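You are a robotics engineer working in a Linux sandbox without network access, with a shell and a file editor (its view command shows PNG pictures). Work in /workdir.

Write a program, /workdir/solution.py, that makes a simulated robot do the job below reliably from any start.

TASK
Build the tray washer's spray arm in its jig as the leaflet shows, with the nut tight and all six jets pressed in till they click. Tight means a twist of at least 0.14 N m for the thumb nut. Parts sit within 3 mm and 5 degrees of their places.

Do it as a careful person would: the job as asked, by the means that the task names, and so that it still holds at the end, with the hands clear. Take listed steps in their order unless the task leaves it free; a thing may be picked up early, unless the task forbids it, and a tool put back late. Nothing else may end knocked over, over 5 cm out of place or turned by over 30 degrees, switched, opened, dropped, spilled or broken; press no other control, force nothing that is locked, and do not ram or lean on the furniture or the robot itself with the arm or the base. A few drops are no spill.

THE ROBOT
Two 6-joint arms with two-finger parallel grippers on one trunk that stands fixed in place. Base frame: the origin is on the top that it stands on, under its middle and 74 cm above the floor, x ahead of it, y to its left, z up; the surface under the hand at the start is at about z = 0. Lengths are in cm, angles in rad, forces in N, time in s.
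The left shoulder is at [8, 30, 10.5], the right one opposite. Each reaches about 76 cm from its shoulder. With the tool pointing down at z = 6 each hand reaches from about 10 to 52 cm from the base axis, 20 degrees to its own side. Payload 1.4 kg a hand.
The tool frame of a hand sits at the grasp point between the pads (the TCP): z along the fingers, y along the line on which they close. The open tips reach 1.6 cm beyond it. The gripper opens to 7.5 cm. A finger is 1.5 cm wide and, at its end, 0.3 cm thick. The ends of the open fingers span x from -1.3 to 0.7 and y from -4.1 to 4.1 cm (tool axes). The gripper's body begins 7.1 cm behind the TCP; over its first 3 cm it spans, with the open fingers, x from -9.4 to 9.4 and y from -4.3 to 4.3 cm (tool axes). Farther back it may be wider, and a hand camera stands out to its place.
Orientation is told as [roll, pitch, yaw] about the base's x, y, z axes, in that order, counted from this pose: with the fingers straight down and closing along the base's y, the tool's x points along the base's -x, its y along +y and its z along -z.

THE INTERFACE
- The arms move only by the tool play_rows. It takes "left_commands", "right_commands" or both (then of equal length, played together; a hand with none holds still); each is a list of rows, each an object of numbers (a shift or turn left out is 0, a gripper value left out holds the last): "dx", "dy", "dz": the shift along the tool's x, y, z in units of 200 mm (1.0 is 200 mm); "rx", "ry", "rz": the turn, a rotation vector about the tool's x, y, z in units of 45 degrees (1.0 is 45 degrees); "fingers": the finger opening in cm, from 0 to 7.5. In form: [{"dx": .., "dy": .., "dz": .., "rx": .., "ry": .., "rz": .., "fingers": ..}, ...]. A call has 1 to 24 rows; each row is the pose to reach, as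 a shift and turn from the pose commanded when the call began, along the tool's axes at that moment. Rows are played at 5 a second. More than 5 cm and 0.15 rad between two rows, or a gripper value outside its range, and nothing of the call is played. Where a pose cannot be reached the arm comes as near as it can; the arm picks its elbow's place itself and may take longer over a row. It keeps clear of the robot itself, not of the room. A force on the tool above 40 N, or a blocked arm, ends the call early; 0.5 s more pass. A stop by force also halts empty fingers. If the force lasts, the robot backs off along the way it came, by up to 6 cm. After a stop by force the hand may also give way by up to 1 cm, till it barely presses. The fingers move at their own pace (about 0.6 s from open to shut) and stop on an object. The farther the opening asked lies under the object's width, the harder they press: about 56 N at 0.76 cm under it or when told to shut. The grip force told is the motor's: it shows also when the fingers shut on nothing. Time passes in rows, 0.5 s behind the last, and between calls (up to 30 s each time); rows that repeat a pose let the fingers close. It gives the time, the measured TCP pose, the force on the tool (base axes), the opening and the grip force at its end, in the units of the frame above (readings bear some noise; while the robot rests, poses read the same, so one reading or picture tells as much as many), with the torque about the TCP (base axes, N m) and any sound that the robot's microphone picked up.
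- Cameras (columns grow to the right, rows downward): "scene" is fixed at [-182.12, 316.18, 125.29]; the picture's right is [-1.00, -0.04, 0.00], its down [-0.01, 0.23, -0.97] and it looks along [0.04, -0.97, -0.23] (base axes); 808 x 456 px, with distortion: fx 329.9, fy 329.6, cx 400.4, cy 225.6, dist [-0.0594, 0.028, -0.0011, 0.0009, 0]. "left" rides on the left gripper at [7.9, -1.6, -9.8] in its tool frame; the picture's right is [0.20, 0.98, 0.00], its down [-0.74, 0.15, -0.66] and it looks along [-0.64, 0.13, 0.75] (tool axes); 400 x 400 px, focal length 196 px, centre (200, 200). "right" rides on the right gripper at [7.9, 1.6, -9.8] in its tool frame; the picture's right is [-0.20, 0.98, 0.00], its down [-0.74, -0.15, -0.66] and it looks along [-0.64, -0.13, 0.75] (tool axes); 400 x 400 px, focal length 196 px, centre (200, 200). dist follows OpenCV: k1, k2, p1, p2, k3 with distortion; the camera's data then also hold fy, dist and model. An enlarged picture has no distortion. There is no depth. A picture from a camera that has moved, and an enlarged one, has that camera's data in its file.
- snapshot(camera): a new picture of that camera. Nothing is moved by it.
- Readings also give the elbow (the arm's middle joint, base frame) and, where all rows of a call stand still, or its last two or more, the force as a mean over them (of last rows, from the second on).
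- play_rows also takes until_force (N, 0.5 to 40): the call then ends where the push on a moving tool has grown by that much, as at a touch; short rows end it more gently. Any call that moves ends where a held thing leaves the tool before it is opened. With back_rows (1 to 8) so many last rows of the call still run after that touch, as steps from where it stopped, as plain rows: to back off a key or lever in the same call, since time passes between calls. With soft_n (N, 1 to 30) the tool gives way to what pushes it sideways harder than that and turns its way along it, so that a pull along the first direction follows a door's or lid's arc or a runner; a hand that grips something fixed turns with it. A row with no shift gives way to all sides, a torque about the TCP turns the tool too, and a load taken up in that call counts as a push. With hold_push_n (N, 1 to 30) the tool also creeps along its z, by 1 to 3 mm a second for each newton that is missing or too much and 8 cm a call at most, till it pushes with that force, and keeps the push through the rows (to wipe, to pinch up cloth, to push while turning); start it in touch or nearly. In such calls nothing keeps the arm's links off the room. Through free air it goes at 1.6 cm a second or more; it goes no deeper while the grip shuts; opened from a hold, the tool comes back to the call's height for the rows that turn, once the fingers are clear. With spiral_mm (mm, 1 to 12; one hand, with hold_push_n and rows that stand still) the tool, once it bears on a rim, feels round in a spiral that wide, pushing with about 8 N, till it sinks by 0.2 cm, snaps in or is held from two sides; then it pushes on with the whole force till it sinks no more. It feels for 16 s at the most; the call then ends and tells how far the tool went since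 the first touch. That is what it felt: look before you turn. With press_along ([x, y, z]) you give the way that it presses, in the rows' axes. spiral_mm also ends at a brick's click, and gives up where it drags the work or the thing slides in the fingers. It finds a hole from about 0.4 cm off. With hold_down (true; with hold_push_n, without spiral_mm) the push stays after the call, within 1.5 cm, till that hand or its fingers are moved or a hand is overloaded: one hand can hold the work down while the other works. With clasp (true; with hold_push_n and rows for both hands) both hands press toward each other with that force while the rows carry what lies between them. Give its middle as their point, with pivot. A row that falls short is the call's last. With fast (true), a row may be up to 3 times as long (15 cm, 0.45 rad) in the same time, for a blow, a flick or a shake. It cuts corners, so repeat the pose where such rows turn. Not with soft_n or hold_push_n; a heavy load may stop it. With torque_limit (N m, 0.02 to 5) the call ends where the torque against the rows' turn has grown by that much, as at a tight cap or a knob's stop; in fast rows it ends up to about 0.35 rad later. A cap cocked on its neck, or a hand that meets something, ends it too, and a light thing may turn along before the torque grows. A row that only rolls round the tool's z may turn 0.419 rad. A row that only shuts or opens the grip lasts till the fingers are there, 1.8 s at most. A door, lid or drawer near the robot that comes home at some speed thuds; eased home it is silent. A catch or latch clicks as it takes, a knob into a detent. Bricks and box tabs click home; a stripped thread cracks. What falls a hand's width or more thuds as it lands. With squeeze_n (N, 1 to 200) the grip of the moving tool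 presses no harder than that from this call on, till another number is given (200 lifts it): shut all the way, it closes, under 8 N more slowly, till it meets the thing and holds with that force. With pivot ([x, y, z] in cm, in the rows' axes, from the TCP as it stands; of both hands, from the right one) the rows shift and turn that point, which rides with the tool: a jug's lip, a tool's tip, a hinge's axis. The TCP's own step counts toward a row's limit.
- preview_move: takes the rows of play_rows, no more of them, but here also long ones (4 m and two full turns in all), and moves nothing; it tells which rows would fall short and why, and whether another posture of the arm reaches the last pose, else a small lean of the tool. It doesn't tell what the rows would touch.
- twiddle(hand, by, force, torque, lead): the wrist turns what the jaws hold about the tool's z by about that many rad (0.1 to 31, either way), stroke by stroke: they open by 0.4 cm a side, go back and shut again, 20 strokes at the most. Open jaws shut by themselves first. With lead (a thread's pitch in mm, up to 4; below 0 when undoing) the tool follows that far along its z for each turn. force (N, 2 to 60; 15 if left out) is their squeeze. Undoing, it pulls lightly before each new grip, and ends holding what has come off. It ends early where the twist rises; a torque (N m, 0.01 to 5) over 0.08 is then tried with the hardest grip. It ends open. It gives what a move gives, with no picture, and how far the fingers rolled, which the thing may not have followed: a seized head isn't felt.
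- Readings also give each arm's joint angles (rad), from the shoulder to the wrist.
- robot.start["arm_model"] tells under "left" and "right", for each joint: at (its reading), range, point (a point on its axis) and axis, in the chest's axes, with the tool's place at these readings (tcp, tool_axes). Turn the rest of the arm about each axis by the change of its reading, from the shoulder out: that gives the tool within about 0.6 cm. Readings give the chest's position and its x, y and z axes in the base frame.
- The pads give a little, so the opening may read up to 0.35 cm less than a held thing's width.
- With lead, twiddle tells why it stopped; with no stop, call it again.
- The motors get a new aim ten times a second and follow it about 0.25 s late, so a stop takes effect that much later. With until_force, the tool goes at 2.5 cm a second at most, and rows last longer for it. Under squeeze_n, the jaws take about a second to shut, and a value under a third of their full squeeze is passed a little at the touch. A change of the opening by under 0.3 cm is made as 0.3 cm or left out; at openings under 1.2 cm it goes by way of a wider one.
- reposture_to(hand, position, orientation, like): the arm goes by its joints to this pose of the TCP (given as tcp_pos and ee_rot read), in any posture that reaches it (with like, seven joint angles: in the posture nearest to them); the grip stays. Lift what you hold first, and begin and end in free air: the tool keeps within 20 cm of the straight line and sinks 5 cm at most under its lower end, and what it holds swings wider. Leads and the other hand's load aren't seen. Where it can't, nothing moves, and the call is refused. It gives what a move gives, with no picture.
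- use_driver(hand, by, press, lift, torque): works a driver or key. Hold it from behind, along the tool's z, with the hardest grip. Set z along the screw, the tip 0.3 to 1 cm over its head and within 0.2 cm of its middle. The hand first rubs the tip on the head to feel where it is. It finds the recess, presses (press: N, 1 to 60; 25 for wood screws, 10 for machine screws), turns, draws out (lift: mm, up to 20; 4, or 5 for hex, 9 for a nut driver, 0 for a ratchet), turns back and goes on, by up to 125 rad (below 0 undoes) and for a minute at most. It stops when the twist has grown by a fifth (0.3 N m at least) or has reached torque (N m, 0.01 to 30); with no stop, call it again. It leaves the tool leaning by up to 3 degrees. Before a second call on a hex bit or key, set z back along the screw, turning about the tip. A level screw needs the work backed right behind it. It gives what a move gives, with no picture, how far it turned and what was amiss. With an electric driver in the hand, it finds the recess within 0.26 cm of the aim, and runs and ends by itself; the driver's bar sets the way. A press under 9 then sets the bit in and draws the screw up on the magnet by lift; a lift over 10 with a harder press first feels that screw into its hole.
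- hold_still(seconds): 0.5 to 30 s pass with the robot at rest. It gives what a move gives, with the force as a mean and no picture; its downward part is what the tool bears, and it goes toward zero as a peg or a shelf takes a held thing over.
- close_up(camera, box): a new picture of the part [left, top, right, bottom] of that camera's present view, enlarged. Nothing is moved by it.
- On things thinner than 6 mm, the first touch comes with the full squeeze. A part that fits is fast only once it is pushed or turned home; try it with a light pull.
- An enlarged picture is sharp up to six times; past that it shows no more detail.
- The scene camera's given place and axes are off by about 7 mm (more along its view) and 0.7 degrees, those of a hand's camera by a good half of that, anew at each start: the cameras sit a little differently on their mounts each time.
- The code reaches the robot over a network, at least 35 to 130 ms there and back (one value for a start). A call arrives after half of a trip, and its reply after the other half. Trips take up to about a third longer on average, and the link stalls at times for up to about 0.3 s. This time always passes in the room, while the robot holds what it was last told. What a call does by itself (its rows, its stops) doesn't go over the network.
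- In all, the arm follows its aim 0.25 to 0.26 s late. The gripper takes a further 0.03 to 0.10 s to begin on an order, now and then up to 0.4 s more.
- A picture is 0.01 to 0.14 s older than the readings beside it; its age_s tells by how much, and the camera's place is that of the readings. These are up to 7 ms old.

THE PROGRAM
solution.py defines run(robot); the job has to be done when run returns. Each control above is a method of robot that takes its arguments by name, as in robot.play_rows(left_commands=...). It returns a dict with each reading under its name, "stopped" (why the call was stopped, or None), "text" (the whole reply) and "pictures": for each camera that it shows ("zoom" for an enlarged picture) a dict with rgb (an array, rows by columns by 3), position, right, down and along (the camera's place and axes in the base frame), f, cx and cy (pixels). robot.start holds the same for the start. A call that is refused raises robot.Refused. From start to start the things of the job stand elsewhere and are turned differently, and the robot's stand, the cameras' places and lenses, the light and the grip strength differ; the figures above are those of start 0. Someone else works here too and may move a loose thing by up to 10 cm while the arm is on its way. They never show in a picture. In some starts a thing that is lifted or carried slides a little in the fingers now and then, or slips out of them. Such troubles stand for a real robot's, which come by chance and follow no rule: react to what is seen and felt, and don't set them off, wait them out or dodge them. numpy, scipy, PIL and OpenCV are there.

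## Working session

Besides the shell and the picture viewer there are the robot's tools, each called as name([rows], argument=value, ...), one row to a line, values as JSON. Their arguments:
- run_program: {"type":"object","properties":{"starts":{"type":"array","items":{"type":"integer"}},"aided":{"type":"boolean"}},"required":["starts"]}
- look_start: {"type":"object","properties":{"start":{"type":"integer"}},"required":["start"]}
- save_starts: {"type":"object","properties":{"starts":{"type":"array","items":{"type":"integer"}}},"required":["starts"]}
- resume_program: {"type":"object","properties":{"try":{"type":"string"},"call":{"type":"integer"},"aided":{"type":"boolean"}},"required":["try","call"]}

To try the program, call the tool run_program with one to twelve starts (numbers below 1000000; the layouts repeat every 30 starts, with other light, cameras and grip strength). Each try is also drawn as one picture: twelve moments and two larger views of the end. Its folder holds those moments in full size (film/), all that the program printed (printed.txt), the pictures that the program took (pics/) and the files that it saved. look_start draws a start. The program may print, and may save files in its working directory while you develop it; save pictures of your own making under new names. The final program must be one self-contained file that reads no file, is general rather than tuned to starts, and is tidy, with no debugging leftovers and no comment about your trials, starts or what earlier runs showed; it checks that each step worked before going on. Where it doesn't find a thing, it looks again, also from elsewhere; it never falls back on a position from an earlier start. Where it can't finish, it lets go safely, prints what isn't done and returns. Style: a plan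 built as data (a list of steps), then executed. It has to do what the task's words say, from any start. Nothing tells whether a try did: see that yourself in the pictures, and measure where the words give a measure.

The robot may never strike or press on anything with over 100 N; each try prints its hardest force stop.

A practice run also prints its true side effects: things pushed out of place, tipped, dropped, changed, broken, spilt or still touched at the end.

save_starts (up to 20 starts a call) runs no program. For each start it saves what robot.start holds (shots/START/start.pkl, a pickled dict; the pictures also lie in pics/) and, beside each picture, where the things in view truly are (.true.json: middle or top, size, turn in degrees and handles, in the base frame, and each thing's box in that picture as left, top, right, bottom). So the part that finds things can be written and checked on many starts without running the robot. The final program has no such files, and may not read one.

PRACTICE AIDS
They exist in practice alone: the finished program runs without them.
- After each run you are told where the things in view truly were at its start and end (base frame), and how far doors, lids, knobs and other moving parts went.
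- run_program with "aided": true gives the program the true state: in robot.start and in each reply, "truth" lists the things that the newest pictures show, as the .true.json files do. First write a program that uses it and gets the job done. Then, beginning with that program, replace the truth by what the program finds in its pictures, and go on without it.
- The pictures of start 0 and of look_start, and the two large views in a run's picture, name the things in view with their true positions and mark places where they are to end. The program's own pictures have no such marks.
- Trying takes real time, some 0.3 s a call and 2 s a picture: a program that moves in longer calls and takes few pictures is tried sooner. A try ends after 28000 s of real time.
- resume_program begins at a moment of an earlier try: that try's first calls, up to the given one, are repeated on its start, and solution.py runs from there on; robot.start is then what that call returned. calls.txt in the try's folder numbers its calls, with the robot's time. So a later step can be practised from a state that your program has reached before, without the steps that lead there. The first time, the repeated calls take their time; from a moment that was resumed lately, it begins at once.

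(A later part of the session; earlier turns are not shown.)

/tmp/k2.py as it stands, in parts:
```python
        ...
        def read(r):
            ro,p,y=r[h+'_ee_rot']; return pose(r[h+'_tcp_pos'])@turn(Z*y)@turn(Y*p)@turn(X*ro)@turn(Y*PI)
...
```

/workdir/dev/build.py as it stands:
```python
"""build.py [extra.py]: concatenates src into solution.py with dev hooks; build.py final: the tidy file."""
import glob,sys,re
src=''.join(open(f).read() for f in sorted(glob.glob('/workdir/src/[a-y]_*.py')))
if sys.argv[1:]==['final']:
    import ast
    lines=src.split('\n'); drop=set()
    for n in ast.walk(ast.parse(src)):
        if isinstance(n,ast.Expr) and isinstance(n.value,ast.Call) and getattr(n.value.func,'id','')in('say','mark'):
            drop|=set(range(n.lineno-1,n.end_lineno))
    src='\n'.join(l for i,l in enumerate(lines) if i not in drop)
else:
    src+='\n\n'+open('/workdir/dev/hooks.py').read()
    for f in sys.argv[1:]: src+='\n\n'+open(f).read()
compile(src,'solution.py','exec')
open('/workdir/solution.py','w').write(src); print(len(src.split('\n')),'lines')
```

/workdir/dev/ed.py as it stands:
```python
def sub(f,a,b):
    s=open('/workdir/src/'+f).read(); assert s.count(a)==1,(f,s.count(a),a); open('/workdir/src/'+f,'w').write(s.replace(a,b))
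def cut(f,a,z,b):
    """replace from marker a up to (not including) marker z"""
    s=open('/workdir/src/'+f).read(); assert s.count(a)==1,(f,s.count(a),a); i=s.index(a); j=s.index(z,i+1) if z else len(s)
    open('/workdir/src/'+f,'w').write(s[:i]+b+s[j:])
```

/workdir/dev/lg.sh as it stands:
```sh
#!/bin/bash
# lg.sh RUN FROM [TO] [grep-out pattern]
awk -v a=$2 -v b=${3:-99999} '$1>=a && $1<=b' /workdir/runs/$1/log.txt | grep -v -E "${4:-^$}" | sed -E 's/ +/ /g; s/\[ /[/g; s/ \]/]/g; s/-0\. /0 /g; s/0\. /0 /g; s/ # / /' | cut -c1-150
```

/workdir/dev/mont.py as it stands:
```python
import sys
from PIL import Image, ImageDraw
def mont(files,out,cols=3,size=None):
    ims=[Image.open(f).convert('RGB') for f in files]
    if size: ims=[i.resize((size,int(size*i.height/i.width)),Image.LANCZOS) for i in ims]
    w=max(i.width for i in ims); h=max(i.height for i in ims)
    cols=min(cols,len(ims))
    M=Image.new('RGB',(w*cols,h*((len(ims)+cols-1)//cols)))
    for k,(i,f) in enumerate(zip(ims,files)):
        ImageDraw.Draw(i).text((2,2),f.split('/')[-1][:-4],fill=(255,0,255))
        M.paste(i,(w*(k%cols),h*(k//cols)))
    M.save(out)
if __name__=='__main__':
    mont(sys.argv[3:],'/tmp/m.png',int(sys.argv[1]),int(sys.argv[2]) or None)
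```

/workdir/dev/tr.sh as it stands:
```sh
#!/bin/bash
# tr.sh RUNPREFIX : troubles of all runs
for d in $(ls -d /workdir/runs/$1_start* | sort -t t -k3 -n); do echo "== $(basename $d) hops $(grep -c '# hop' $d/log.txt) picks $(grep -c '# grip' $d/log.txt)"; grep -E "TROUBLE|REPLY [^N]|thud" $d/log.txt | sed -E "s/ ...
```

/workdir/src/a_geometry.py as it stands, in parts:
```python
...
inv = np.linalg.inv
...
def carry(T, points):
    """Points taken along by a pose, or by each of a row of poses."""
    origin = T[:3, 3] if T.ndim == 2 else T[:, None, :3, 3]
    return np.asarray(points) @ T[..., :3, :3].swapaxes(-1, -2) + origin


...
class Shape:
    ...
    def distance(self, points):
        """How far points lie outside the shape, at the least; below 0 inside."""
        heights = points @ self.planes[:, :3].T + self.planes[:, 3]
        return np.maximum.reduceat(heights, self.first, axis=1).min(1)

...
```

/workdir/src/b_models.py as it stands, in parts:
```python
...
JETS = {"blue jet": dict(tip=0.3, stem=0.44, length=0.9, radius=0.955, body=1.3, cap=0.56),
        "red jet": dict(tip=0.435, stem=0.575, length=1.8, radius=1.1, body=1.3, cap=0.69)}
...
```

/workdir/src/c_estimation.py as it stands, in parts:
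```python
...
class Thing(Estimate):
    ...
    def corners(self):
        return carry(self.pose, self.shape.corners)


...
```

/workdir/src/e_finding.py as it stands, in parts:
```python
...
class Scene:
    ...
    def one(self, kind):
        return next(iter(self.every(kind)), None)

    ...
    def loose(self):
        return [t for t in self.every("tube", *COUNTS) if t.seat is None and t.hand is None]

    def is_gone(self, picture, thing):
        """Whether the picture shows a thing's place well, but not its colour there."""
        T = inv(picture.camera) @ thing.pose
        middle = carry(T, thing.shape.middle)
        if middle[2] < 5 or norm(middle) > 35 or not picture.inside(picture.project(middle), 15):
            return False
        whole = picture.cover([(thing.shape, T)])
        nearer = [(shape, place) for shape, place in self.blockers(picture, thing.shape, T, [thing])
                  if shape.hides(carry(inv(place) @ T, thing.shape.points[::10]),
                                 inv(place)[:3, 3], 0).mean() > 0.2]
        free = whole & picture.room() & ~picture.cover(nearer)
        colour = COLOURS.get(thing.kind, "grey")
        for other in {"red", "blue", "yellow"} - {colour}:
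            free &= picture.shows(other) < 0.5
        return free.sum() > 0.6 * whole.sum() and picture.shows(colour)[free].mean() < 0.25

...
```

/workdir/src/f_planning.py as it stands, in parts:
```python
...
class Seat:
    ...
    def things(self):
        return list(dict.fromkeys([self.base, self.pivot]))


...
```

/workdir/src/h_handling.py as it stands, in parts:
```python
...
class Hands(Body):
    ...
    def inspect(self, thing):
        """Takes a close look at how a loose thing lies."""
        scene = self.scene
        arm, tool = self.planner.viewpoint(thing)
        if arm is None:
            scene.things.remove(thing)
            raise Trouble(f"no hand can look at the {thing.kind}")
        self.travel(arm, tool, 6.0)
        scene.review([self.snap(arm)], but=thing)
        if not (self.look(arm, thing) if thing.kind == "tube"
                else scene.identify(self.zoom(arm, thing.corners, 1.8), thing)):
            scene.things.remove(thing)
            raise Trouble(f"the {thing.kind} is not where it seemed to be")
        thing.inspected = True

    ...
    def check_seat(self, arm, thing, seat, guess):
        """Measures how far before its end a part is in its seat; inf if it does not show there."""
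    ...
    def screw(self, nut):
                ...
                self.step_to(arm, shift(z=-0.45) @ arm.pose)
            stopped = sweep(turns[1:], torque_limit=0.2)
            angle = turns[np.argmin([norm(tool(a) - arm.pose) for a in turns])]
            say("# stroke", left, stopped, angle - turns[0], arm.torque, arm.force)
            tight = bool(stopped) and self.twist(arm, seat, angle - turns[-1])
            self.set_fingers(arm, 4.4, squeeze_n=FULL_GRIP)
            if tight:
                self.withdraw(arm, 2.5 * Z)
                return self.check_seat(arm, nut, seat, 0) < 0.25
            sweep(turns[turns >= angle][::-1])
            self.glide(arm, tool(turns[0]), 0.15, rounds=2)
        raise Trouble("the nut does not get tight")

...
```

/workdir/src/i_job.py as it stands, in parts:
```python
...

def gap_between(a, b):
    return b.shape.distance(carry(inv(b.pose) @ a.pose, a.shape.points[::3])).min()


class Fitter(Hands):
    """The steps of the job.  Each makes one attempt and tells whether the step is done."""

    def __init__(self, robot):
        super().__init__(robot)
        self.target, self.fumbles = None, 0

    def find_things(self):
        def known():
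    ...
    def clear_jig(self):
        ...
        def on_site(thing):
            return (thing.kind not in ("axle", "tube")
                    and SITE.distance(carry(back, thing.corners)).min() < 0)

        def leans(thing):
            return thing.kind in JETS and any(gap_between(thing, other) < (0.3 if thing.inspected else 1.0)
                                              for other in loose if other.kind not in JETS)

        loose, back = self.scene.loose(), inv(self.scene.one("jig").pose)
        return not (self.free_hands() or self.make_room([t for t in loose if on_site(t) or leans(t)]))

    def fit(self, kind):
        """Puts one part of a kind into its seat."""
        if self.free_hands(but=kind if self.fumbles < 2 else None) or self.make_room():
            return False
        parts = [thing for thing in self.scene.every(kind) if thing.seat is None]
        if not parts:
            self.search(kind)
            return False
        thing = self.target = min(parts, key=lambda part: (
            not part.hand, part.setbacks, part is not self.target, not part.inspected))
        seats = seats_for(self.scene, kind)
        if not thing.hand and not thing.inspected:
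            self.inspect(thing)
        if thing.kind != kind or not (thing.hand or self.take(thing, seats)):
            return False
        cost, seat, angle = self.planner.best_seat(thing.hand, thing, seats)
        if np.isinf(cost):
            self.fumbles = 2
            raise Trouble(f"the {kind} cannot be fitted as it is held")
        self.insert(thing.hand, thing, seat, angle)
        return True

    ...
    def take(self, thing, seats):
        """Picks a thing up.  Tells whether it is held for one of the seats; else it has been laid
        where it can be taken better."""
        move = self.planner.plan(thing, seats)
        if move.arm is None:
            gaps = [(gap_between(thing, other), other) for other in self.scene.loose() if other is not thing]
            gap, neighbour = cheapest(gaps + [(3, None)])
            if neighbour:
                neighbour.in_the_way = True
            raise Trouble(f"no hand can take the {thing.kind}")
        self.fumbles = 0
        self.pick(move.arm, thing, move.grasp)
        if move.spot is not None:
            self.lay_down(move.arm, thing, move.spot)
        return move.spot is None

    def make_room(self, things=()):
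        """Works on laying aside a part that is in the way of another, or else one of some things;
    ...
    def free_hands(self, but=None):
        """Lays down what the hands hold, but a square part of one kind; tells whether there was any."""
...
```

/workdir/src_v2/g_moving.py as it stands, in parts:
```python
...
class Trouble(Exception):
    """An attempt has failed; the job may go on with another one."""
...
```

```bash
cd /workdir; cp -r src src_v3; bash dev/tr.sh 033 14; bash dev/lg.sh 033_start11 0 110 'fit |touch|route' | head -70
```

```text
== 033_start11 hops 0 picks 4
61 clear the jig 'the nut is not where it seemed to be'
254 put the thumb nut on 'the nut is not where it seemed to be' x8
== 033_start12 hops 0 picks 20
396 tighten the thumb nut 'the nut jams above its seat'
620 REPLY stopped in row 2 (right hand): the arm was blocked; the commanded pose is now the measured one []
0 MARK STEP 0 find the jig and the parts clock 0 real 0 cpu 0
56 jig [0.67 0.62 0.51]
56 [1 1 1 1 1 1 1 1 1 1 1 1]
56 tube [0.76 0.61 0.42]
56 [1 1 1 1 1 1 1 1 1]
56 holder [0.87 0.64 0.42]
56 [1 1 1 1 1 1 1 1]
56 leaflet [0.97 0.75 0.75]
56 [1 1 1 1 1]
56 ['stopper0 0.78 210', 'stopper3 0.60 210', 'stopper2 0.45 210', 'stopper1 0.45 210']
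56 yellow [33.2 -24. 1.] 1.0 stopper 0.78
56 ['axle0 0.75 45', 'axle0 0.35 0', 'stopper4 0.30 135', 'stopper0 0.29 29']
56 yellow [12.4 -2.8 1.] 1.0 axle 0.75
56 ['stopper0 0.52 59', 'stopper0 0.50 239', 'stopper2 0.43 285', 'stopper3 0.40 255']
56 yellow [63.6 47.6 1.] 0.97 stopper 0.52
56 ['ring0 0.78 0', 'ring1 0.40 315', 'ring1 0.38 135', 'ring1 0.23 90']
56 white [20 10.4 1.] 0.49 ring 0.78
56 ['nut1 0.00 135']
56 black [33.2 0.8 1.] 0.37 nut 0.00
56 ['nut1 0.37 150', 'nut0 0.25 0', 'nut1 0.23 285', 'nut2 0.19 0']
56 black [32. 0.8 1.] 0.28 nut 0.37
56 ['blue jet0 0.55 195', 'blue jet0 0.53 0', 'blue jet0 0.52 150', 'blue jet1 0.24 0']
56 blue [47.6 46.4 1.] 0.99 blue jet 0.55
56 ['blue jet0 0.81 195', 'blue jet0 0.79 14', 'blue jet0 0.47 150', 'blue jet1 0.25 0']
56 blue [68. 28.4 1.] 0.98 blue jet 0.81
56 ['blue jet0 0.86 180', 'blue jet0 0.69 14', 'blue jet0 0.66 224', 'blue jet1 0.30 0']
56 blue [51.6 21.2 1.] 0.97 blue jet 0.86
56 ['blue jet0 0.81 165', 'blue jet0 0.67 119', 'blue jet0 0.65 344', 'blue jet1 0.35 0']
56 blue [34. 0.8 1.] 0.54 blue jet 0.81
56 ['red jet0 0.63 300', 'red jet0 0.34 135', 'red jet0 0.30 90', 'red jet1 0.16 0']
56 red [45.6 8.8 1.] 0.99 red jet 0.63
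56 ['red jet0 0.56 344', 'red jet0 0.55 165', 'red jet0 0.38 210', 'red jet1 0.18 0']
56 red [65.6 35.6 1.] 0.98 red jet 0.56
56 MARK STEP 1 clear the jig clock 54 real 46 cpu 10
60 gone blue jet [34.87 -0.58 0.95]
60 ['blue jet0 0.54 165', 'blue jet0 0.37 0', 'blue jet0 0.31 315', 'blue jet1 0.26 0']
60 blue [33.6 0.8 1.] 1.0 blue jet 0.54
61 ['nut1 0.29 224', 'nut1 0.25 29']
61 TROUBLE clear the jig Trouble('the nut is not where it seemed to be')
65 ['nut1 0.00 150']
65 black [64.8 32.8 1.] 0.17 nut 0.00
65 ['nut1 0.00 150']
65 black [64.8 34. 1.] 0.17 nut 0.00
66 ['blue jet0 0.87 195', 'blue jet0 0.27 14', 'blue jet0 0.20 239', 'blue jet1 0.14 0']
66 plan blue jet 0 [51.41 21.22 0.95] home 0.08 direct inf
66 detour 2.72 ('left', array([32.8, 23.6]), np.float64(0.45100000000000007), np.float64(1.9100000000000001))
78 at grasp [-0.02 -0.04 -0.13 0 0 -0.]
79 grip blue jet 1.77 1.91 [0.06 0.02 0.14 0 0 0.]
102 MARK STEP 2 set the axle into the jig's pocket clock 128 real 94 cpu 15
105 ['axle0 0.77 45', 'axle0 0.33 0', 'stopper4 0.27 165', 'stopper0 0.26 29']
105 plan axle 0 [13.36 -2.37 3.4] home 0.00 direct 0.00
```

```bash
cd /workdir && ls runs/033_start11/pics | head -60 | tr '\n' ' '; grep -n -E "snapshot|close_up" runs/033_start11/replies.txt | awk '{print $1,$2,$4}' | sed -n 22,36p | tr '\n' ';'; bash dev/lg.sh 033_start11 250 330 'touch|route' | head -40
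```

```text
000_left.json 000_left.png 000_right.json 000_right.png 000_scene.json 000_scene.png 004_zoom.json 004_zoom.png 008_zoom.json 008_zoom.png 009_left.json 009_left.png 011_left.json 011_left.png 014_left.json 014_left.png 016_left.json 016_left.png 018_left.json 018_left.png 021_left.json 021_left.png 023_left.json 023_left.png 025_left.json 025_left.png 028_left.json 028_left.png 030_left.json 030_left.png 032_left.json 032_left.png 037_zoom.json 037_zoom.png 041_zoom.json 041_zoom.png 042_right.json 042_right.png 044_right.json 044_right.png 046_right.json 046_right.png 049_right.json 049_right.png 051_right.json 051_right.png 053_right.json 053_right.png 056_right.json 056_right.png 058_right.json 058_right.png 060_right.json 060_right.png 063_right.json 063_right.png 065_right.json 065_right.png 070_right.json 070_right.png 48:48 snapshot 'right'};50:50 snapshot 'right'};52:52 snapshot 'right'};54:54 snapshot 'right'};56:56 snapshot 'right'};60:60 snapshot 'right'};61:61 close_up 'right',;65:65 snapshot 'left'};66:66 close_up 'left',;69:69 close_up 'left',;71:71 close_up 'left',;76:76 close_up 'left',;102:102 close_up 'left',;104:104 snapshot 'left'};105:105 close_up 'left',;250 fit jig q 0.85 ev 610/715 strain 0.1 [-0.04 0 -0.01 -0.03 0 0.01]
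250 fit axle q 0.76 ev 49/124 strain 6.4 [0.16 0.13 -0.05 -0.17 0.21 0.03]
250 fit tube q 0.74 ev 562/758 strain 1.5 [0.02 0.04 0.25 -0.38 0.23 -0.19]
250 seated [-0.02 0 0.21 0 -0.01 -0.]
250 MARK STEP 5 put the thumb nut on clock 291 real 250 cpu 27
253 fit jig q 0.81 ev 604/747 strain 0.6 [-0.04 -0.09 -0.01 -0.17 -0.09 -0.02]
253 fit tube q 0.82 ev 734/906 strain 2.9 [0.01 -0.07 -0.16 -0.09 0.03 -0.09]
253 gone blue jet [33.29 -1.4 0.95]
253 ['blue jet0 0.69 180', 'blue jet0 0.42 0', 'blue jet0 0.34 224', 'blue jet1 0.28 0']
253 blue [34. 0 1.] 1.0 blue jet 0.69
254 ['nut1 0.31 75', 'nut1 0.27 255', 'nut1 0.16 195']
254 fit nut q 0.44 ev 250/669 strain 4.5 [-0.33 0.03 -0.06 0.18 -0.02 22.88]
254 fit nut q 0.41 ev 355/1079 strain 3.6 [-0.73 -0.18 0.69 -4.31 -3.68 10.92]
254 fit nut q 0.41 ev 316/860 strain 6.7 [0.05 -0.08 -1.15 3.54 2.29 24.16]
254 TROUBLE put the thumb nut on Trouble('the nut is not where it seemed to be')
257 fit jig q 0.79 ev 555/717 strain 9.2 [-0.11 -0.1 0.43 -0.31 -0.04 -0.04]
257 fit tube q 0.75 ev 619/867 strain 6.8 [0.01 -0.05 -0.07 1.05 0.1 -0.3]
257 ['nut1 0.13 270']
257 black [33.6 2.8 1.] 0.21 nut 0.13
257 ['nut1 0.00 270']
257 black [33.6 1.2 1.] 0.16 nut 0.00
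275 fit holder q 0.93 ev 336/363 strain 1.4 [-0.07 -0.16 -0.08 0.06 -0.06 -0.12]
275 fit jig q 0.70 ev 485/666 strain 1.0 [0.02 0.08 -0.11 0.01 0.19 0.08]
275 fit tube q 0.72 ev 420/648 strain 1.3 [0.03 -0.06 0.04 -0.13 -0.26 -0.02]
275 fit holder q 0.96 ev 277/289 strain 1.5 [0.07 -0.06 0.08 0.16 -0.19 -0.12]
275 fit jig q 0.67 ev 365/527 strain 1.6 [-0.12 -0.01 0.03 0.02 -0.11 -0.11]
275 fit tube q 0.76 ev 354/506 strain 0.8 [0.02 -0.04 0.03 -0.21 -0.16 -0.05]
275 fit jig q 0.71 ev 452/694 strain 1.0 [0.13 -0.18 0.13 -0.16 -0.19 -0.]
275 fit tube q 0.75 ev 561/827 strain 2.0 [0.06 -0.01 -0.11 -0.1 -0.16 0.03]
275 fit leaflet q 0.99 ev 280/281 strain 1.4 [-0.01 0.08 -0.15 0.3 0.14 0.02]
275 fit tube q 0.78 ev 412/569 strain 0.5 [0.06 -0.07 -0.01 -0.12 -0.08 -0.16]
275 fit holder q 0.97 ev 338/348 strain 0.4 [0.03 0 0.05 0.1 -0.12 -0.05]
275 fit leaflet q 0.98 ev 355/354 strain 1.1 [0.11 0.1 -0.01 0.06 0 0.17]
275 fit holder q 0.77 ev 321/457 strain 5.5 [0.28 0.29 -0.1 0 -0.15 0.25]
275 fit holder q 0.66 ev 139/244 strain 3.2 [0.12 -0.03 -0.09 -0.2 0.3 0.23]
296 fit jig q 0.73 ev 270/347 strain 0.5 [0.02 -0.13 -0.03 -0.01 0.03 -0.12]
296 fit tube q 0.82 ev 351/447 strain 1.3 [-0.03 -0.06 0.01 0.31 0.37 -0.09]
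296 fit holder q 0.89 ev 54/65 strain 1.5 [0 0 -0.17 -0.13 0 0.02]
296 fit jig q 0.80 ev 366/453 strain 0.9 [-0.08 -0.09 0.08 0 0.07 0.05]
296 fit tube q 0.69 ev 247/353 strain 0.4 [-0.02 -0.04 -0.01 0.02 0.03 -0.08]
```

```bash
cd /workdir && ls runs/033_start11/pics/*.png | sed -n 29,32p; f=$(ls runs/033_start11/pics/*.png | sed -n 30,31p); python dev/mont.py 4 380 $f runs/033_start11/fits/0061.jpg runs/033_start11/fits/0254.jpg
```

```text
runs/033_start11/pics/065_right.png
runs/033_start11/pics/070_right.png
runs/033_start11/pics/071_zoom.png
runs/033_start11/pics/077_left.png
```

View /tmp/m.png

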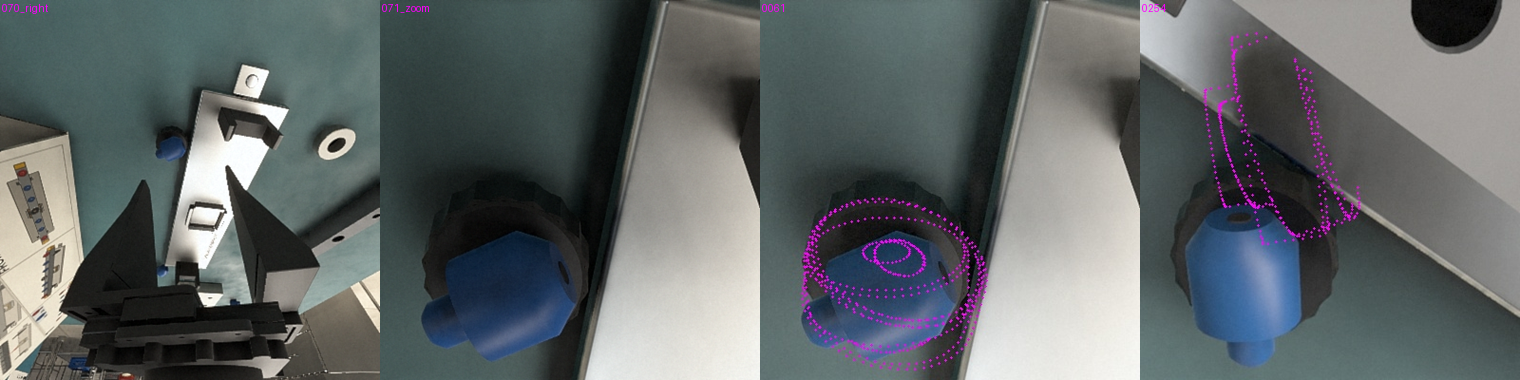

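```bash
cd /workdir && cat > /tmp/e3.py <<'EOF'
exec(open('/workdir/dev/ed.py').read())
H='h_handling.py'; J='i_job.py'; E='e_finding.py'
cut(J,'def gap_between(a, b):','class Fitter','')
sub(E,'''    def is_gone(self''','''    def neighbour(self, thing, within):
        """The loose part that lies nearest to a thing, if any lies within a distance."""
        points = carry(thing.pose, thing.shape.points[::3])
        gaps = {other: other.shape.distance(carry(inv(other.pose), points)).min()
                for other in self.loose() if other is not thing}
        return min((other for other in gaps if gaps[other] < within), key=gaps.get, default=None)

    def blame_neighbour(self, thing, within):
        other = self.neighbour(thing, within)
        if other:
            other.in_the_way = True

    def is_gone(self''')
cut(J,'''            gaps = [(gap_between(thing, other), other)''','            raise Trouble(f"no hand can take','''            self.scene.blame_neighbour(thing, 3.0)
''')
cut(J,'''        def leans(thing):''','    def fit(','''        def leans(thing):
            if not thing.inspected:
                return scene.neighbour(thing, 1.0)
            return thing.corners[:, 2].min() > 0.6 or thing.kind in JETS and scene.neighbour(thing, 0.2)

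        scene = self.scene
        back = inv(scene.one("jig").pose)
        return not (self.free_hands()
                    or self.make_room([t for t in scene.loose() if on_site(t) or leans(t)]))

''')
sub(H,'''            scene.things.remove(thing)
            raise Trouble(f"the {thing.kind} is not where''','''            scene.things.remove(thing)
            scene.blame_neighbour(thing, 1.5)
            raise Trouble(f"the {thing.kind} is not where''')
EOF
python /tmp/e3.py; python dev/build.py; bash dev/lg.sh 033_start12 330 430 'touch|route|fit (jig|axle|tube)' | head -60
```

```text
2387 lines
332 fit nut q 0.86 ev 1530/1747 strain 0.4 [0.05 0.04 -0.07 0.23 -0.24 0.41]
332 seated [0.01 -0.01 0.4 0 0 0.01]
339 stroke 0.40 None -4.07 [-0.22 0.12 0.07] [-1. -2.1 1.2]
344 fit nut q 0.84 ev 1490/1804 strain 1.3 [0.14 -0.05 0 -0.47 -0.12 0.76]
344 seated [-0.01 -0.02 0.36 0 0 0.01]
349 stroke 0.36 None -4.07 [-0.14 0.06 0.08] [1.1 1.9 2.4]
354 fit nut q 0.88 ev 1554/1812 strain 1.8 [0.05 0.02 -0.15 0.11 0.42 1.67]
354 seated [0 -0.01 0.24 0 0 0.02]
360 stroke 0.24 None -4.07 [0.01 -0.02 0.03] [0.9 0.2 1.5]
366 fit nut q 0.83 ev 1498/1824 strain 0.8 [0.01 0.01 -0.09 -0.04 -0.1 1.23]
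366 seated [0 0 0.18 0 0 0.01]
371 stroke 0.18 None -4.07 [0.01 0.05 0.01] [1.4 -0.2 1.]
377 fit nut q 0.85 ev 1512/1811 strain 0.2 [0 0 -0.07 -0.33 0.06 -0.23]
377 seated [0 0 0.13 0 0 -0.]
380 stroke 0.13 None -4.07 [-0.1 -0.06 0.03] [1.4 2.2 1.4]
384 fit nut q 0.87 ev 1555/1664 strain 0.6 [0.08 0 -0.11 0.3 -0.06 -0.46]
384 seated [0 -0.01 0.02 0 0 -0.01]
386 REPLY stopped in row 11 (right hand): the torque grew by the amount asked; the commanded pose is now the measured one []
386 stroke 0.02 stopped in row 11 (right hand): the torque grew by the amount asked; the commanded pose is now the measured one -1.10 [-0.05 0.02 -0.0
387 twist [-0.09 0.04 0.01]
388 twist [-0.02 0.01 0.15]
389 twist [-0.06 0.04 0.3]
390 twist [0.07 -0.06 0.27]
391 twist [-0.01 -0.02 0.31]
392 twist [-0.01 -0.03 0.28]
393 twist [0.02 -0.02 0.5]
396 fit nut q 0.78 ev 1247/1641 strain 4.8 [0.02 0.06 0.27 -0.63 0.75 -2.18]
396 seated [0.03 -0.02 0.27 0.01 0.01 -0.03]
396 TROUBLE tighten the thumb nut Trouble('the nut jams above its seat')
398 fit nut q 0.80 ev 1299/1635 strain 2.6 [0.12 -0.01 -0.19 -0.14 -0.05 1.53]
398 seated [-0.01 -0.04 0.07 0 0 0.02]
403 REPLY stopped in row 3 (right hand): the torque grew by the amount asked; the commanded pose is now the measured one []
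403 stroke 0.07 stopped in row 3 (right hand): the torque grew by the amount asked; the commanded pose is now the measured one 0.00 [0.04 0.1 -0.3] [-
404 twist [-0.01 0.01 -0.24]
405 twist [0.02 0 0.05]
406 twist [0.01 -0.05 0.05]
407 twist [0.08 -0.07 0.26]
408 twist [0.15 -0.03 0.23]
409 twist [0.02 0.05 0.35]
412 fit nut q 0.84 ev 1395/1677 strain 7.5 [0.12 0.23 0.21 0.79 -0.43 1.04]
412 seated [0.08 -0.07 0.24 -0.01 -0.01 0.01]
412 MARK STEP 7 push an end stopper in clock 554 real 514 cpu 34
415 ['stopper0 0.77 330', 'stopper3 0.62 330', 'stopper1 0.40 330', 'stopper2 0.38 330']
415 fit stopper q 0.84 ev 1244/1228 strain 0.7 [-0.1 0.08 -0.12 -0.03 -0.08 -2.94]
415 fit stopper q 0.84 ev 1246/1129 strain 1.0 [-0.29 0.07 -0.52 0 -0.09 -2.94]
415 fit stopper q 0.84 ev 1246/1641 strain 5.7 [-0.76 0.05 -1.52 -0.01 -0.1 -2.94]
415 plan stopper 0 [10.21 -12.12 0.94] home 1.67 direct inf
415 detour 4.26 ('right', array([18.8, -15.6]), np.float64(0.454), np.float64(2.54))
417 fit stopper q 0.84 ev 1362/1616 strain 3.4 [-0.2 -0.1 -0.06 -0.48 0.64 0.27]
417 fit stopper q 0.84 ev 1366/1713 strain 0.4 [-0.2 -0.1 -0.06 -0.49 0.67 0.28]
419 fit stopper q 0.84 ev 1380/1624 strain 2.0 [0 -0.06 -0.05 -0.03 0.47 -0.26]
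419 fit stopper q 0.84 ev 1382/1786 strain 0.2 [0 -0.06 -0.05 -0.04 0.51 -0.25]
422 fit stopper q 0.85 ev 1429/1651 strain 1.0 [0.02 -0.06 -0.01 -0.21 0.27 -0.15]
422 fit stopper q 0.85 ev 1430/1678 strain 0.1 [0.02 -0.06 -0.01 -0.24 0.3 -0.14]
422 at grasp [0.02 -0.07 -0.03 0 0 0.]
423 grip stopper 2.51 2.54 [0.09 0.08 0.01 0 0 0.]
```

```bash
cd /workdir && python - <<'EOF'
exec(open('/workdir/dev/ed.py').read())
sub('h_handling.py','return self.check_seat(arm, nut, seat, 0) < 0.25','return min(left, self.check_seat(arm, nut, seat, 0)) < 0.3')
EOF
python dev/build.py; rm -rf src_v3; cp -r src src_v3
```

```text
2387 lines
```

run_program(starts=[3,4,7,9,11,13,14,15,16,17,18,19], aided=true)

```text
start 3: the program ran to its end; ended at 1564 s after 1253 calls; force stops 0; side effects: none; picture: runs/034_start3/film.png
truly, at the start (base frame, cm): spray tube middle [20.4, 23.7, 1.3], turned -149.0 degrees; end stopper middle [72.1, 27.6, 1.0], turned 78.0 degrees; blue jet middle [40.4, 42.7, 1.0], turned 30.0 degrees; blue jet middle [61.5, 33.4, 1.0], turned -97.0 degrees; blue jet middle [43.5, 20.6, 2.2], turned -99.0 degrees; blue jet middle [66.7, 23.4, 1.0], turned -4.0 degrees; red jet middle [42.9, 36.9, 1.1], turned 63.0 degrees; jet holder middle [54.8, 37.1, 1.2], turned -135.0 degrees; leaflet middle [60.1, -7.4, 13.3], turned -135.0 degrees
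truly, at the end (base frame, cm): spray tube middle [36.3, 11.6, 5.1], turned 45.0 degrees; end stopper middle [32.0, -8.1, 1.0], turned 31.0 degrees; blue jet middle [61.5, 33.4, 1.0], turned -97.0 degrees; blue jet middle [66.7, 23.4, 1.0], turned -4.0 degrees; jet holder middle [54.8, 37.1, 1.2], turned -135.0 degrees
Stopped, as it took too many attempts. Not done: push an end stopper in; press a blue jet in; press a blue jet in; press a blue jet in; press a blue jet in; press a red jet in; press a red jet in; take the hands clear

start 4: the program ran to its end; ended at 2460 s after 1913 calls; force stops 0; side effects: none; picture: runs/034_start4/film.png
truly, at the start (base frame, cm): brass axle middle [41.1, -35.1, 3.4], turned -12.0 degrees; bearing ring middle [23.3, -58.9, 0.6], turned -128.0 degrees; spray tube middle [18.9, -50.1, 1.3], turned -1.0 degrees; end stopper middle [42.7, 7.6, 1.0], turned -24.0 degrees; end stopper middle [42.3, -20.7, 1.0], turned 114.0 degrees; blue jet middle [15.2, -4.3, 1.0], turned 46.0 degrees; blue jet middle [26.5, -7.2, 1.0], turned 27.0 degrees; blue jet middle [38.6, -7.9, 1.0], turned 11.0 degrees; blue jet middle [26.0, 9.9, 1.0], turned 76.0 degrees; red jet middle [14.5, -12.5, 1.1], turned -74.0 degrees; red jet middle [23.9, 25.1, 1.1], turned 15.0 degrees; leaflet middle [61.1, -15.7, 13.3], turned -95.0 degrees; jet holder middle [19.7, 9.6, 1.2], turned -90.0 degrees
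truly, at the end (base frame, cm): brass axle middle [32.5, -21.0, 4.6], turned 0.0 degrees; bearing ring middle [32.6, -21.1, 3.2], turned -129.0 degrees; spray tube middle [32.5, -21.0, 5.1], turned 90.0 degrees; end stopper middle [32.4, -3.8, 5.1], turned 91.0 degrees; end stopper middle [32.6, -38.2, 5.1], turned -90.0 degrees; thumb nut middle [32.5, -21.0, 7.3], turned 24.0 degrees; blue jet middle [32.6, -31.5, 6.9], turned -135.0 degrees; blue jet middle [32.4, -10.5, 6.9], turned 166.0 degrees; blue jet middle [32.5, -15.5, 6.9], turned 139.0 degrees; blue jet middle [21.8, -4.1, 1.0], turned 30.0 degrees; red jet middle [14.5, -12.5, 1.1], turned -74.0 degrees; red jet middle [23.9, 25.1, 1.1], turned 15.0 degrees; jet holder middle [19.7, 9.6, 1.2], turned -90.0 degrees
Stopped, as it took too many attempts. Not done: press a blue jet in; press a red jet in; press a red jet in; take the hands clear

start 7: the program ran to its end; ended at 1640 s after 1263 calls; force stops 0; side effects: none; picture: runs/034_start7/film.png
truly, at the start (base frame, cm): bearing ring middle [40.4, -42.9, 0.6], turned -9.0 degrees; spray tube middle [21.7, -8.4, 1.3], turned -90.0 degrees; end stopper middle [10.2, -0.2, 1.0], turned 110.0 degrees; end stopper middle [48.6, -35.5, 1.0], turned 52.0 degrees; thumb nut middle [12.8, -19.3, 0.8], turned -100.0 degrees; blue jet middle [35.0, 37.1, 1.0], turned -170.0 degrees; blue jet middle [43.1, -6.0, 1.0], turned -147.0 degrees; blue jet middle [46.5, 20.4, 1.0], turned 148.0 degrees; blue jet middle [40.0, 7.1, 1.0], turned 171.0 degrees; red jet middle [38.0, 24.2, 1.1], turned 135.0 degrees; red jet middle [53.7, 19.0, 1.1], turned -141.0 degrees; jet holder middle [27.5, 25.0, 1.2], turned -90.0 degrees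; leaflet middle [53.9, -8.5, 13.3], turned -88.0 degrees
truly, at the end (base frame, cm): brass axle middle [32.5, -5.9, 4.6], turned 90.0 degrees; bearing ring middle [32.5, -6.0, 3.2], turned 56.0 degrees; spray tube middle [32.5, -5.9, 5.1], turned -90.0 degrees; end stopper middle [32.6, -23.1, 5.1], turned -90.0 degrees; end stopper middle [32.4, 11.3, 5.1], turned 90.0 degrees; thumb nut middle [32.5, -5.9, 7.3], turned 170.0 degrees; blue jet middle [32.5, -0.4, 6.9], turned -165.0 degrees; blue jet middle [32.5, -11.4, 6.9], turned -137.0 degrees; blue jet middle [32.4, 4.6, 6.9], turned -165.0 degrees; blue jet middle [32.5, -16.4, 6.9], turned 13.0 degrees; red jet middle [32.4, 10.3, 6.4], turned -159.0 degrees; red jet middle [32.6, -22.1, 6.4], turned -122.0 degrees; jet holder middle [27.5, 25.0, 1.2], turned -90.0 degrees
The spray arm is built.

start 9: the program ran to its end; ended at 1209 s after 957 calls; force stops 0; side effects: none; picture: runs/034_start9/film.png
truly, at the start (base frame, cm): brass axle middle [10.4, -1.4, 3.4], turned 81.0 degrees; bearing ring middle [48.9, -15.5, 0.6], turned -132.0 degrees; spray tube middle [20.2, 17.0, 1.3], turned -96.0 degrees; end stopper middle [43.2, 42.6, 1.0], turned -128.0 degrees; end stopper middle [17.1, -10.2, 1.0], turned 130.0 degrees; thumb nut middle [9.7, 12.7, 0.8], turned -84.0 degrees; blue jet middle [41.1, 26.6, 1.0], turned -94.0 degrees; blue jet middle [41.7, 54.9, 1.0], turned -56.0 degrees; blue jet middle [16.4, 49.2, 1.0], turned 82.0 degrees; red jet middle [41.5, 49.8, 1.1], turned 16.0 degrees; red jet middle [30.7, 63.7, 1.1], turned -72.0 degrees; leaflet middle [57.7, 14.3, 13.3], turned -102.0 degrees; jet holder middle [26.0, 49.5, 1.2], turned -94.0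 degrees
truly, at the end (base frame, cm): brass axle middle [31.6, 15.1, 5.6], turned 96.0 degrees; bearing ring middle [31.6, 15.0, 4.2], turned -108.0 degrees; spray tube middle [31.6, 15.1, 6.2], turned 87.0 degrees; end stopper middle [44.4, 38.4, 1.0], turned -91.0 degrees; end stopper middle [30.5, -4.1, 7.2], turned -96.0 degrees; thumb nut middle [31.6, 15.1, 8.3], turned -134.0 degrees; blue jet middle [19.3, 43.4, 1.0], turned -120.0 degrees; blue jet middle [41.1, 26.6, 1.0], turned -94.0 degrees; blue jet middle [41.7, 54.9, 1.0], turned -56.0 degrees; blue jet middle [16.4, 49.2, 1.0], turned 82.0 degrees; red jet middle [41.5, 49.8, 1.1], turned 16.0 degrees; red jet middle [30.7, 63.7, 1.1], turned -72.0 degrees; jet holder middle [26.0, 49.5, 1.2], turned -94.0 degrees
Stopped, as the stopper and its seat do not show. Not done: push an end stopper in; push an end stopper in; press a blue jet in; press a blue jet in; press a blue jet in; press a blue jet in; press a red jet in; press a red jet in; take the hands clear

start 11: the program ran to its end; ended at 637 s after 491 calls; force stops 3, the hardest at 45 N; side effects: none; picture: runs/034_start11/film.png
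truly, at the start (base frame, cm): brass axle middle [13.5, -2.2, 3.4], turned 137.0 degrees; bearing ring middle [20.1, 10.2, 0.6], turned -131.0 degrees; spray tube middle [22.4, 26.0, 1.3], turned 31.0 degrees; end stopper middle [65.0, 49.4, 1.0], turned 93.0 degrees; end stopper middle [33.4, -24.2, 1.0], turned 27.0 degrees; thumb nut middle [33.6, 0.7, 0.8], turned -96.0 degrees; blue jet middle [68.1, 28.0, 1.0], turned 27.0 degrees; blue jet middle [51.8, 21.1, 0.9], turned -75.0 degrees; blue jet middle [48.0, 46.3, 1.0], turned -30.0 degrees; blue jet middle [33.7, 0.6, 2.5], turned -100.0 degrees; red jet middle [45.8, 9.0, 1.1], turned 117.0 degrees; red jet middle [65.4, 35.4, 1.1], turned 176.0 degrees; jet holder middle [54.8, 37.1, 1.2], turned -135.0 degrees; leaflet middle [63.9, 0.1, 13.3], turned -141.0 degrees
truly, at the end (base frame, cm): brass axle middle [36.4, 11.7, 4.6], turned 45.0 degrees; bearing ring middle [36.4, 11.7, 3.2], turned -100.0 degrees; spray tube middle [36.4, 11.8, 5.1], turned -135.0 degrees; end stopper middle [65.0, 49.4, 1.0], turned 93.0 degrees; end stopper middle [33.4, -24.2, 1.0], turned 27.0 degrees; thumb nut middle [38.5, -15.3, 0.8], turned -123.0 degrees; blue jet middle [68.1, 28.0, 1.0], turned 27.0 degrees; blue jet middle [33.5, 23.9, 0.9], turned -61.0 degrees; blue jet middle [48.0, 46.3, 1.0], turned -30.0 degrees; blue jet middle [33.2, -7.4, 0.9], turned -120.0 degrees; red jet middle [45.8, 9.0, 1.1], turned 117.0 degrees; red jet middle [65.4, 35.4, 1.1], turned 176.0 degrees; jet holder middle [54.8, 37.1, 1.2], turned -135.0 degrees
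Stopped, as the fingers have met something. Not done: lay the spray tube over the axle; put the thumb nut on; tighten the thumb nut; push an end stopper in; push an end stopper in; press a blue jet in; press a blue jet in; press a blue jet in; press a blue jet in; press a red jet in; press a red jet in; take the hands clear

start 13: the program ran to its end; ended at 1544 s after 1184 calls; force stops 0; side effects: none; picture: runs/034_start13/film.png
truly, at the start (base frame, cm): brass axle middle [34.1, -35.5, 3.4], turned -12.0 degrees; bearing ring middle [26.1, -39.8, 0.6], turned -85.0 degrees; spray tube middle [18.6, -8.2, 1.3], turned -93.0 degrees; thumb nut middle [45.0, -41.7, 0.8], turned 24.0 degrees; blue jet middle [39.0, 14.7, 1.0], turned -110.0 degrees; blue jet middle [46.1, 18.3, 1.0], turned 40.0 degrees; red jet middle [38.7, 9.3, 1.1], turned 179.0 degrees; red jet middle [45.6, 27.1, 1.1], turned -110.0 degrees; jet holder middle [27.5, 20.0, 1.2], turned -90.0 degrees; leaflet middle [59.0, -11.3, 13.3], turned -91.0 degrees
truly, at the end (base frame, cm): brass axle middle [32.5, -11.0, 4.6], turned 0.0 degrees; bearing ring middle [32.5, -11.0, 3.2], turned 140.0 degrees; spray tube middle [32.5, -11.0, 5.1], turned -90.0 degrees; end stopper middle [32.5, 6.2, 5.1], turned 90.0 degrees; thumb nut middle [32.5, -11.0, 7.3], turned -84.0 degrees; blue jet middle [32.5, -16.5, 6.9], turned 135.0 degrees; blue jet middle [32.5, -5.5, 6.9], turned 180.0 degrees; blue jet middle [32.5, -0.5, 6.9], turned -170.0 degrees; red jet middle [32.5, 5.2, 6.4], turned -165.0 degrees; jet holder middle [27.5, 20.0, 1.2], turned -90.0 degrees
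The spray arm is built.

start 14: the program ran to its end; ended at 1271 s after 1000 calls; force stops 0; side effects: none; picture: runs/034_start14/film.png
truly, at the start (base frame, cm): bearing ring middle [46.8, -33.3, 0.6], turned 6.0 degrees; spray tube middle [15.4, -20.2, 1.3], turned 88.0 degrees; end stopper middle [36.6, -42.7, 1.0], turned -62.0 degrees; thumb nut middle [40.0, -13.5, 0.8], turned -169.0 degrees; blue jet middle [42.6, 22.2, 1.0], turned 70.0 degrees; blue jet middle [36.8, 21.7, 1.0], turned 10.0 degrees; jet holder middle [27.5, 20.0, 1.2], turned -90.0 degrees; leaflet middle [56.5, -3.7, 13.3], turned -80.0 degrees
truly, at the end (base frame, cm): brass axle middle [32.5, -10.9, 4.6], turned 0.0 degrees; bearing ring middle [32.5, -10.9, 3.2], turned -155.0 degrees; spray tube middle [32.5, -10.9, 5.1], turned 90.0 degrees; end stopper middle [32.5, -28.1, 5.1], turned -90.0 degrees; thumb nut middle [32.5, -10.9, 7.3], turned -81.0 degrees; blue jet middle [32.5, -16.4, 6.9], turned 134.0 degrees; blue jet middle [32.5, -5.4, 6.9], turned -146.0 degrees; blue jet middle [32.5, -0.4, 6.9], turned -169.0 degrees; red jet middle [32.5, -27.1, 6.5], turned -105.0 degrees; jet holder middle [27.5, 20.0, 1.2], turned -90.0 degrees
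The spray arm is built.

start 15: the program ran to its end; ended at 1329 s after 1027 calls; force stops 0; side effects: none; picture: runs/034_start15/film.png
truly, at the start (base frame, cm): brass axle middle [15.1, -5.4, 3.4], turned -61.0 degrees; spray tube middle [40.6, -0.5, 1.3], turned 86.0 degrees; thumb nut middle [36.3, -34.1, 0.8], turned 68.0 degrees; red jet middle [43.9, 28.2, 1.1], turned 95.0 degrees; jet holder middle [27.5, 40.0, 1.2], turned -90.0 degrees; leaflet middle [60.2, 13.2, 13.3], turned -93.0 degrees
truly, at the end (base frame, cm): brass axle middle [32.5, 9.0, 4.6], turned -180.0 degrees; bearing ring middle [32.6, 9.1, 3.2], turned -79.0 degrees; spray tube middle [32.5, 9.0, 5.1], turned 90.0 degrees; end stopper middle [32.5, 26.2, 5.1], turned 90.0 degrees; thumb nut middle [32.5, 9.0, 7.3], turned -113.0 degrees; blue jet middle [32.5, 19.5, 6.9], turned -101.0 degrees; blue jet middle [32.5, 14.5, 6.9], turned -141.0 degrees; blue jet middle [32.4, 3.5, 6.9], turned -179.0 degrees; red jet middle [32.5, 25.2, 6.4], turned 106.0 degrees; jet holder middle [27.5, 40.0, 1.2], turned -90.0 degrees
The spray arm is built.

start 16: the program crashed; ended at 456 s after 428 calls; force stops 0; side effects: none; picture: runs/034_start16/film.png
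truly, at the start (base frame, cm): brass axle middle [43.1, -35.1, 3.4], turned -137.0 degrees; bearing ring middle [38.0, -22.9, 0.6], turned -58.0 degrees; spray tube middle [22.4, -12.6, 1.3], turned -91.0 degrees; end stopper middle [43.7, -13.2, 1.0], turned 90.0 degrees; blue jet middle [44.8, 23.8, 1.0], turned -21.0 degrees; blue jet middle [40.3, 12.9, 1.0], turned 120.0 degrees; red jet middle [43.4, 32.3, 1.1], turned 165.0 degrees; jet holder middle [27.5, 30.0, 1.2], turned -90.0 degrees; leaflet middle [58.2, 9.6, 13.3], turned -90.0 degrees
truly, at the end (base frame, cm): brass axle middle [32.5, -1.0, 4.6], turned -90.0 degrees; bearing ring middle [32.5, -1.0, 3.2], turned 20.0 degrees; spray tube middle [32.4, -1.0, 5.1], turned -90.0 degrees; end stopper middle [43.7, -13.2, 1.0], turned 90.0 degrees; thumb nut middle [32.5, -1.0, 8.0], turned 170.0 degrees; blue jet middle [21.9, 15.6, 0.9], turned -31.0 degrees; blue jet middle [18.2, 8.0, 1.0], turned 176.0 degrees; red jet middle [38.8, 2.9, 1.1], turned -39.0 degrees; leaflet middle [58.2, 9.6, 13.3], turned -90.0 degrees; jet holder middle [27.5, 30.0, 1.2], turned -90.0 degrees
solution.py:2101: RuntimeWarning: divide by zero encountered in scalar divide
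  for _ in range(int(70 / (turns[0] - turns[-1]))):
Traceback (most recent call last):
  File "solution.py", line 2310, in run
    execute(Fitter(robot), PLAN)
    ~~~~~~~^^^^^^^^^^^^^^^^^^^^^
  File "solution.py", line 2316, in execute
    trouble = carry_out(fitter, step)
  File "solution.py", line 2301, in carry_out
    if step.action(fitter, *step.arguments):
       ~~~~~~~~~~~^^^^^^^^^^^^^^^^^^^^^^^^^
  File "solution.py", line 2193, in tighten
    if not self.screw(self.scene.one(kind)):
           ~~~~~~~~~~^^^^^^^^^^^^^^^^^^^^^^
  File "solution.py", line 2101, in screw
    for _ in range(int(70 / (turns[0] - turns[-1]))):
                   ~~~^^^^^^^^^^^^^^^^^^^^^^^^^^^^^
OverflowError: cannot convert float infinity to integer

start 17: the program ran to its end; ended at 1394 s after 1135 calls; force stops 0; side effects: none; picture: runs/034_start17/film.png
truly, at the start (base frame, cm): brass axle middle [46.8, -34.7, 3.4], turned -110.0 degrees; bearing ring middle [24.0, -33.7, 0.6], turned -64.0 degrees; spray tube middle [25.6, -8.4, 1.3], turned 95.0 degrees; end stopper middle [43.3, 26.6, 1.0], turned 98.0 degrees; end stopper middle [9.7, -6.9, 1.0], turned -24.0 degrees; thumb nut middle [26.0, -41.7, 0.8], turned -76.0 degrees; blue jet middle [28.2, 38.0, 1.0], turned 47.0 degrees; blue jet middle [45.0, -8.0, 1.0], turned -53.0 degrees; blue jet middle [44.7, 2.6, 1.0], turned 154.0 degrees; blue jet middle [43.4, 19.7, 1.0], turned -112.0 degrees; red jet middle [16.0, 9.3, 1.1], turned -114.0 degrees; red jet middle [37.9, 21.2, 1.1], turned -130.0 degrees; jet holder middle [27.5, 25.0, 1.2], turned -90.0 degrees; leaflet middle [61.9, -1.6, 13.3], turned -89.0 degrees
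truly, at the end (base frame, cm): brass axle middle [32.5, -6.0, 4.6], turned -90.0 degrees; bearing ring middle [32.5, -6.1, 3.2], turned 157.0 degrees; spray tube middle [32.5, -6.1, 5.1], turned 90.0 degrees; end stopper middle [32.5, 11.1, 5.1], turned 90.0 degrees; end stopper middle [32.5, -23.3, 5.1], turned -90.0 degrees; thumb nut middle [32.5, -6.0, 7.3], turned -130.0 degrees; blue jet middle [32.5, -0.6, 6.9], turned -180.0 degrees; blue jet middle [32.5, -16.6, 7.0], turned 122.0 degrees; blue jet middle [32.5, -11.6, 6.9], turned -148.0 degrees; blue jet middle [32.5, 4.4, 6.9], turned -149.0 degrees; red jet middle [32.5, 10.1, 6.4], turned 74.0 degrees; red jet middle [32.5, -22.3, 6.5], turned -134.0 degrees; jet holder middle [27.5, 25.0, 1.2], turned -90.0 degrees
The spray arm is built.

start 18: the program ran to its end; ended at 1470 s after 1221 calls; force stops 0; side effects: none; picture: runs/034_start18/film.png
truly, at the start (base frame, cm): brass axle middle [42.6, -8.7, 3.4], turned -160.0 degrees; spray tube middle [16.3, -6.6, 1.3], turned -62.0 degrees; end stopper middle [41.8, 14.8, 1.0], turned -43.0 degrees; end stopper middle [42.4, -24.5, 1.0], turned 130.0 degrees; thumb nut middle [37.2, -39.2, 0.8], turned 111.0 degrees; blue jet middle [41.5, 31.6, 1.0], turned 66.0 degrees; blue jet middle [35.1, 12.1, 1.0], turned 26.0 degrees; blue jet middle [34.0, -17.1, 2.2], turned 91.0 degrees; red jet middle [49.8, 30.5, 1.1], turned 61.0 degrees; jet holder middle [27.5, 25.0, 1.2], turned -90.0 degrees; leaflet middle [58.2, -5.2, 13.3], turned -90.0 degrees
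truly, at the end (base frame, cm): spray tube middle [32.5, -6.0, 5.1], turned -90.0 degrees; end stopper middle [32.6, 11.2, 5.1], turned 90.0 degrees; thumb nut middle [32.5, -6.0, 7.3], turned -70.0 degrees; blue jet middle [32.5, -11.5, 6.9], turned -154.0 degrees; blue jet middle [32.5, -0.5, 6.9], turned 167.0 degrees; blue jet middle [32.6, 4.5, 6.9], turned -137.0 degrees; red jet middle [32.6, 10.2, 6.4], turned -130.0 degrees; red jet middle [50.0, 29.2, 1.1], turned -119.0 degrees; jet holder middle [27.5, 25.0, 1.2], turned -90.0 degrees
Stopped, as the red jet cannot be fitted as it is held. Not done: press a red jet in; take the hands clear

start 19: the program ran to its end; ended at 1278 s after 1000 calls; force stops 0; side effects: none; picture: runs/034_start19/film.png
truly, at the start (base frame, cm): bearing ring middle [33.2, -35.0, 0.6], turned 29.0 degrees; spray tube middle [23.3, 1.4, 1.3], turned -93.0 degrees; end stopper middle [31.5, 23.2, 1.0], turned 166.0 degrees; end stopper middle [34.8, -22.3, 1.0], turned -163.0 degrees; red jet middle [37.2, 42.3, 1.1], turned -20.0 degrees; jet holder middle [27.5, 35.0, 1.2], turned -90.0 degrees; leaflet middle [57.5, 5.1, 13.3], turned -86.0 degrees
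truly, at the end (base frame, cm): brass axle middle [32.5, 4.0, 4.6], turned -90.0 degrees; bearing ring middle [32.5, 4.0, 3.2], turned -34.0 degrees; spray tube middle [32.5, 3.9, 5.1], turned -90.0 degrees; end stopper middle [32.5, 21.2, 5.1], turned 90.0 degrees; thumb nut middle [32.5, 4.0, 7.3], turned -163.0 degrees; blue jet middle [32.5, 9.4, 6.9], turned 167.0 degrees; blue jet middle [32.5, 14.4, 6.9], turned -93.0 degrees; red jet middle [32.5, 20.2, 6.5], turned 89.0 degrees; jet holder middle [27.5, 35.0, 1.2], turned -90.0 degrees
The spray arm is built.
```

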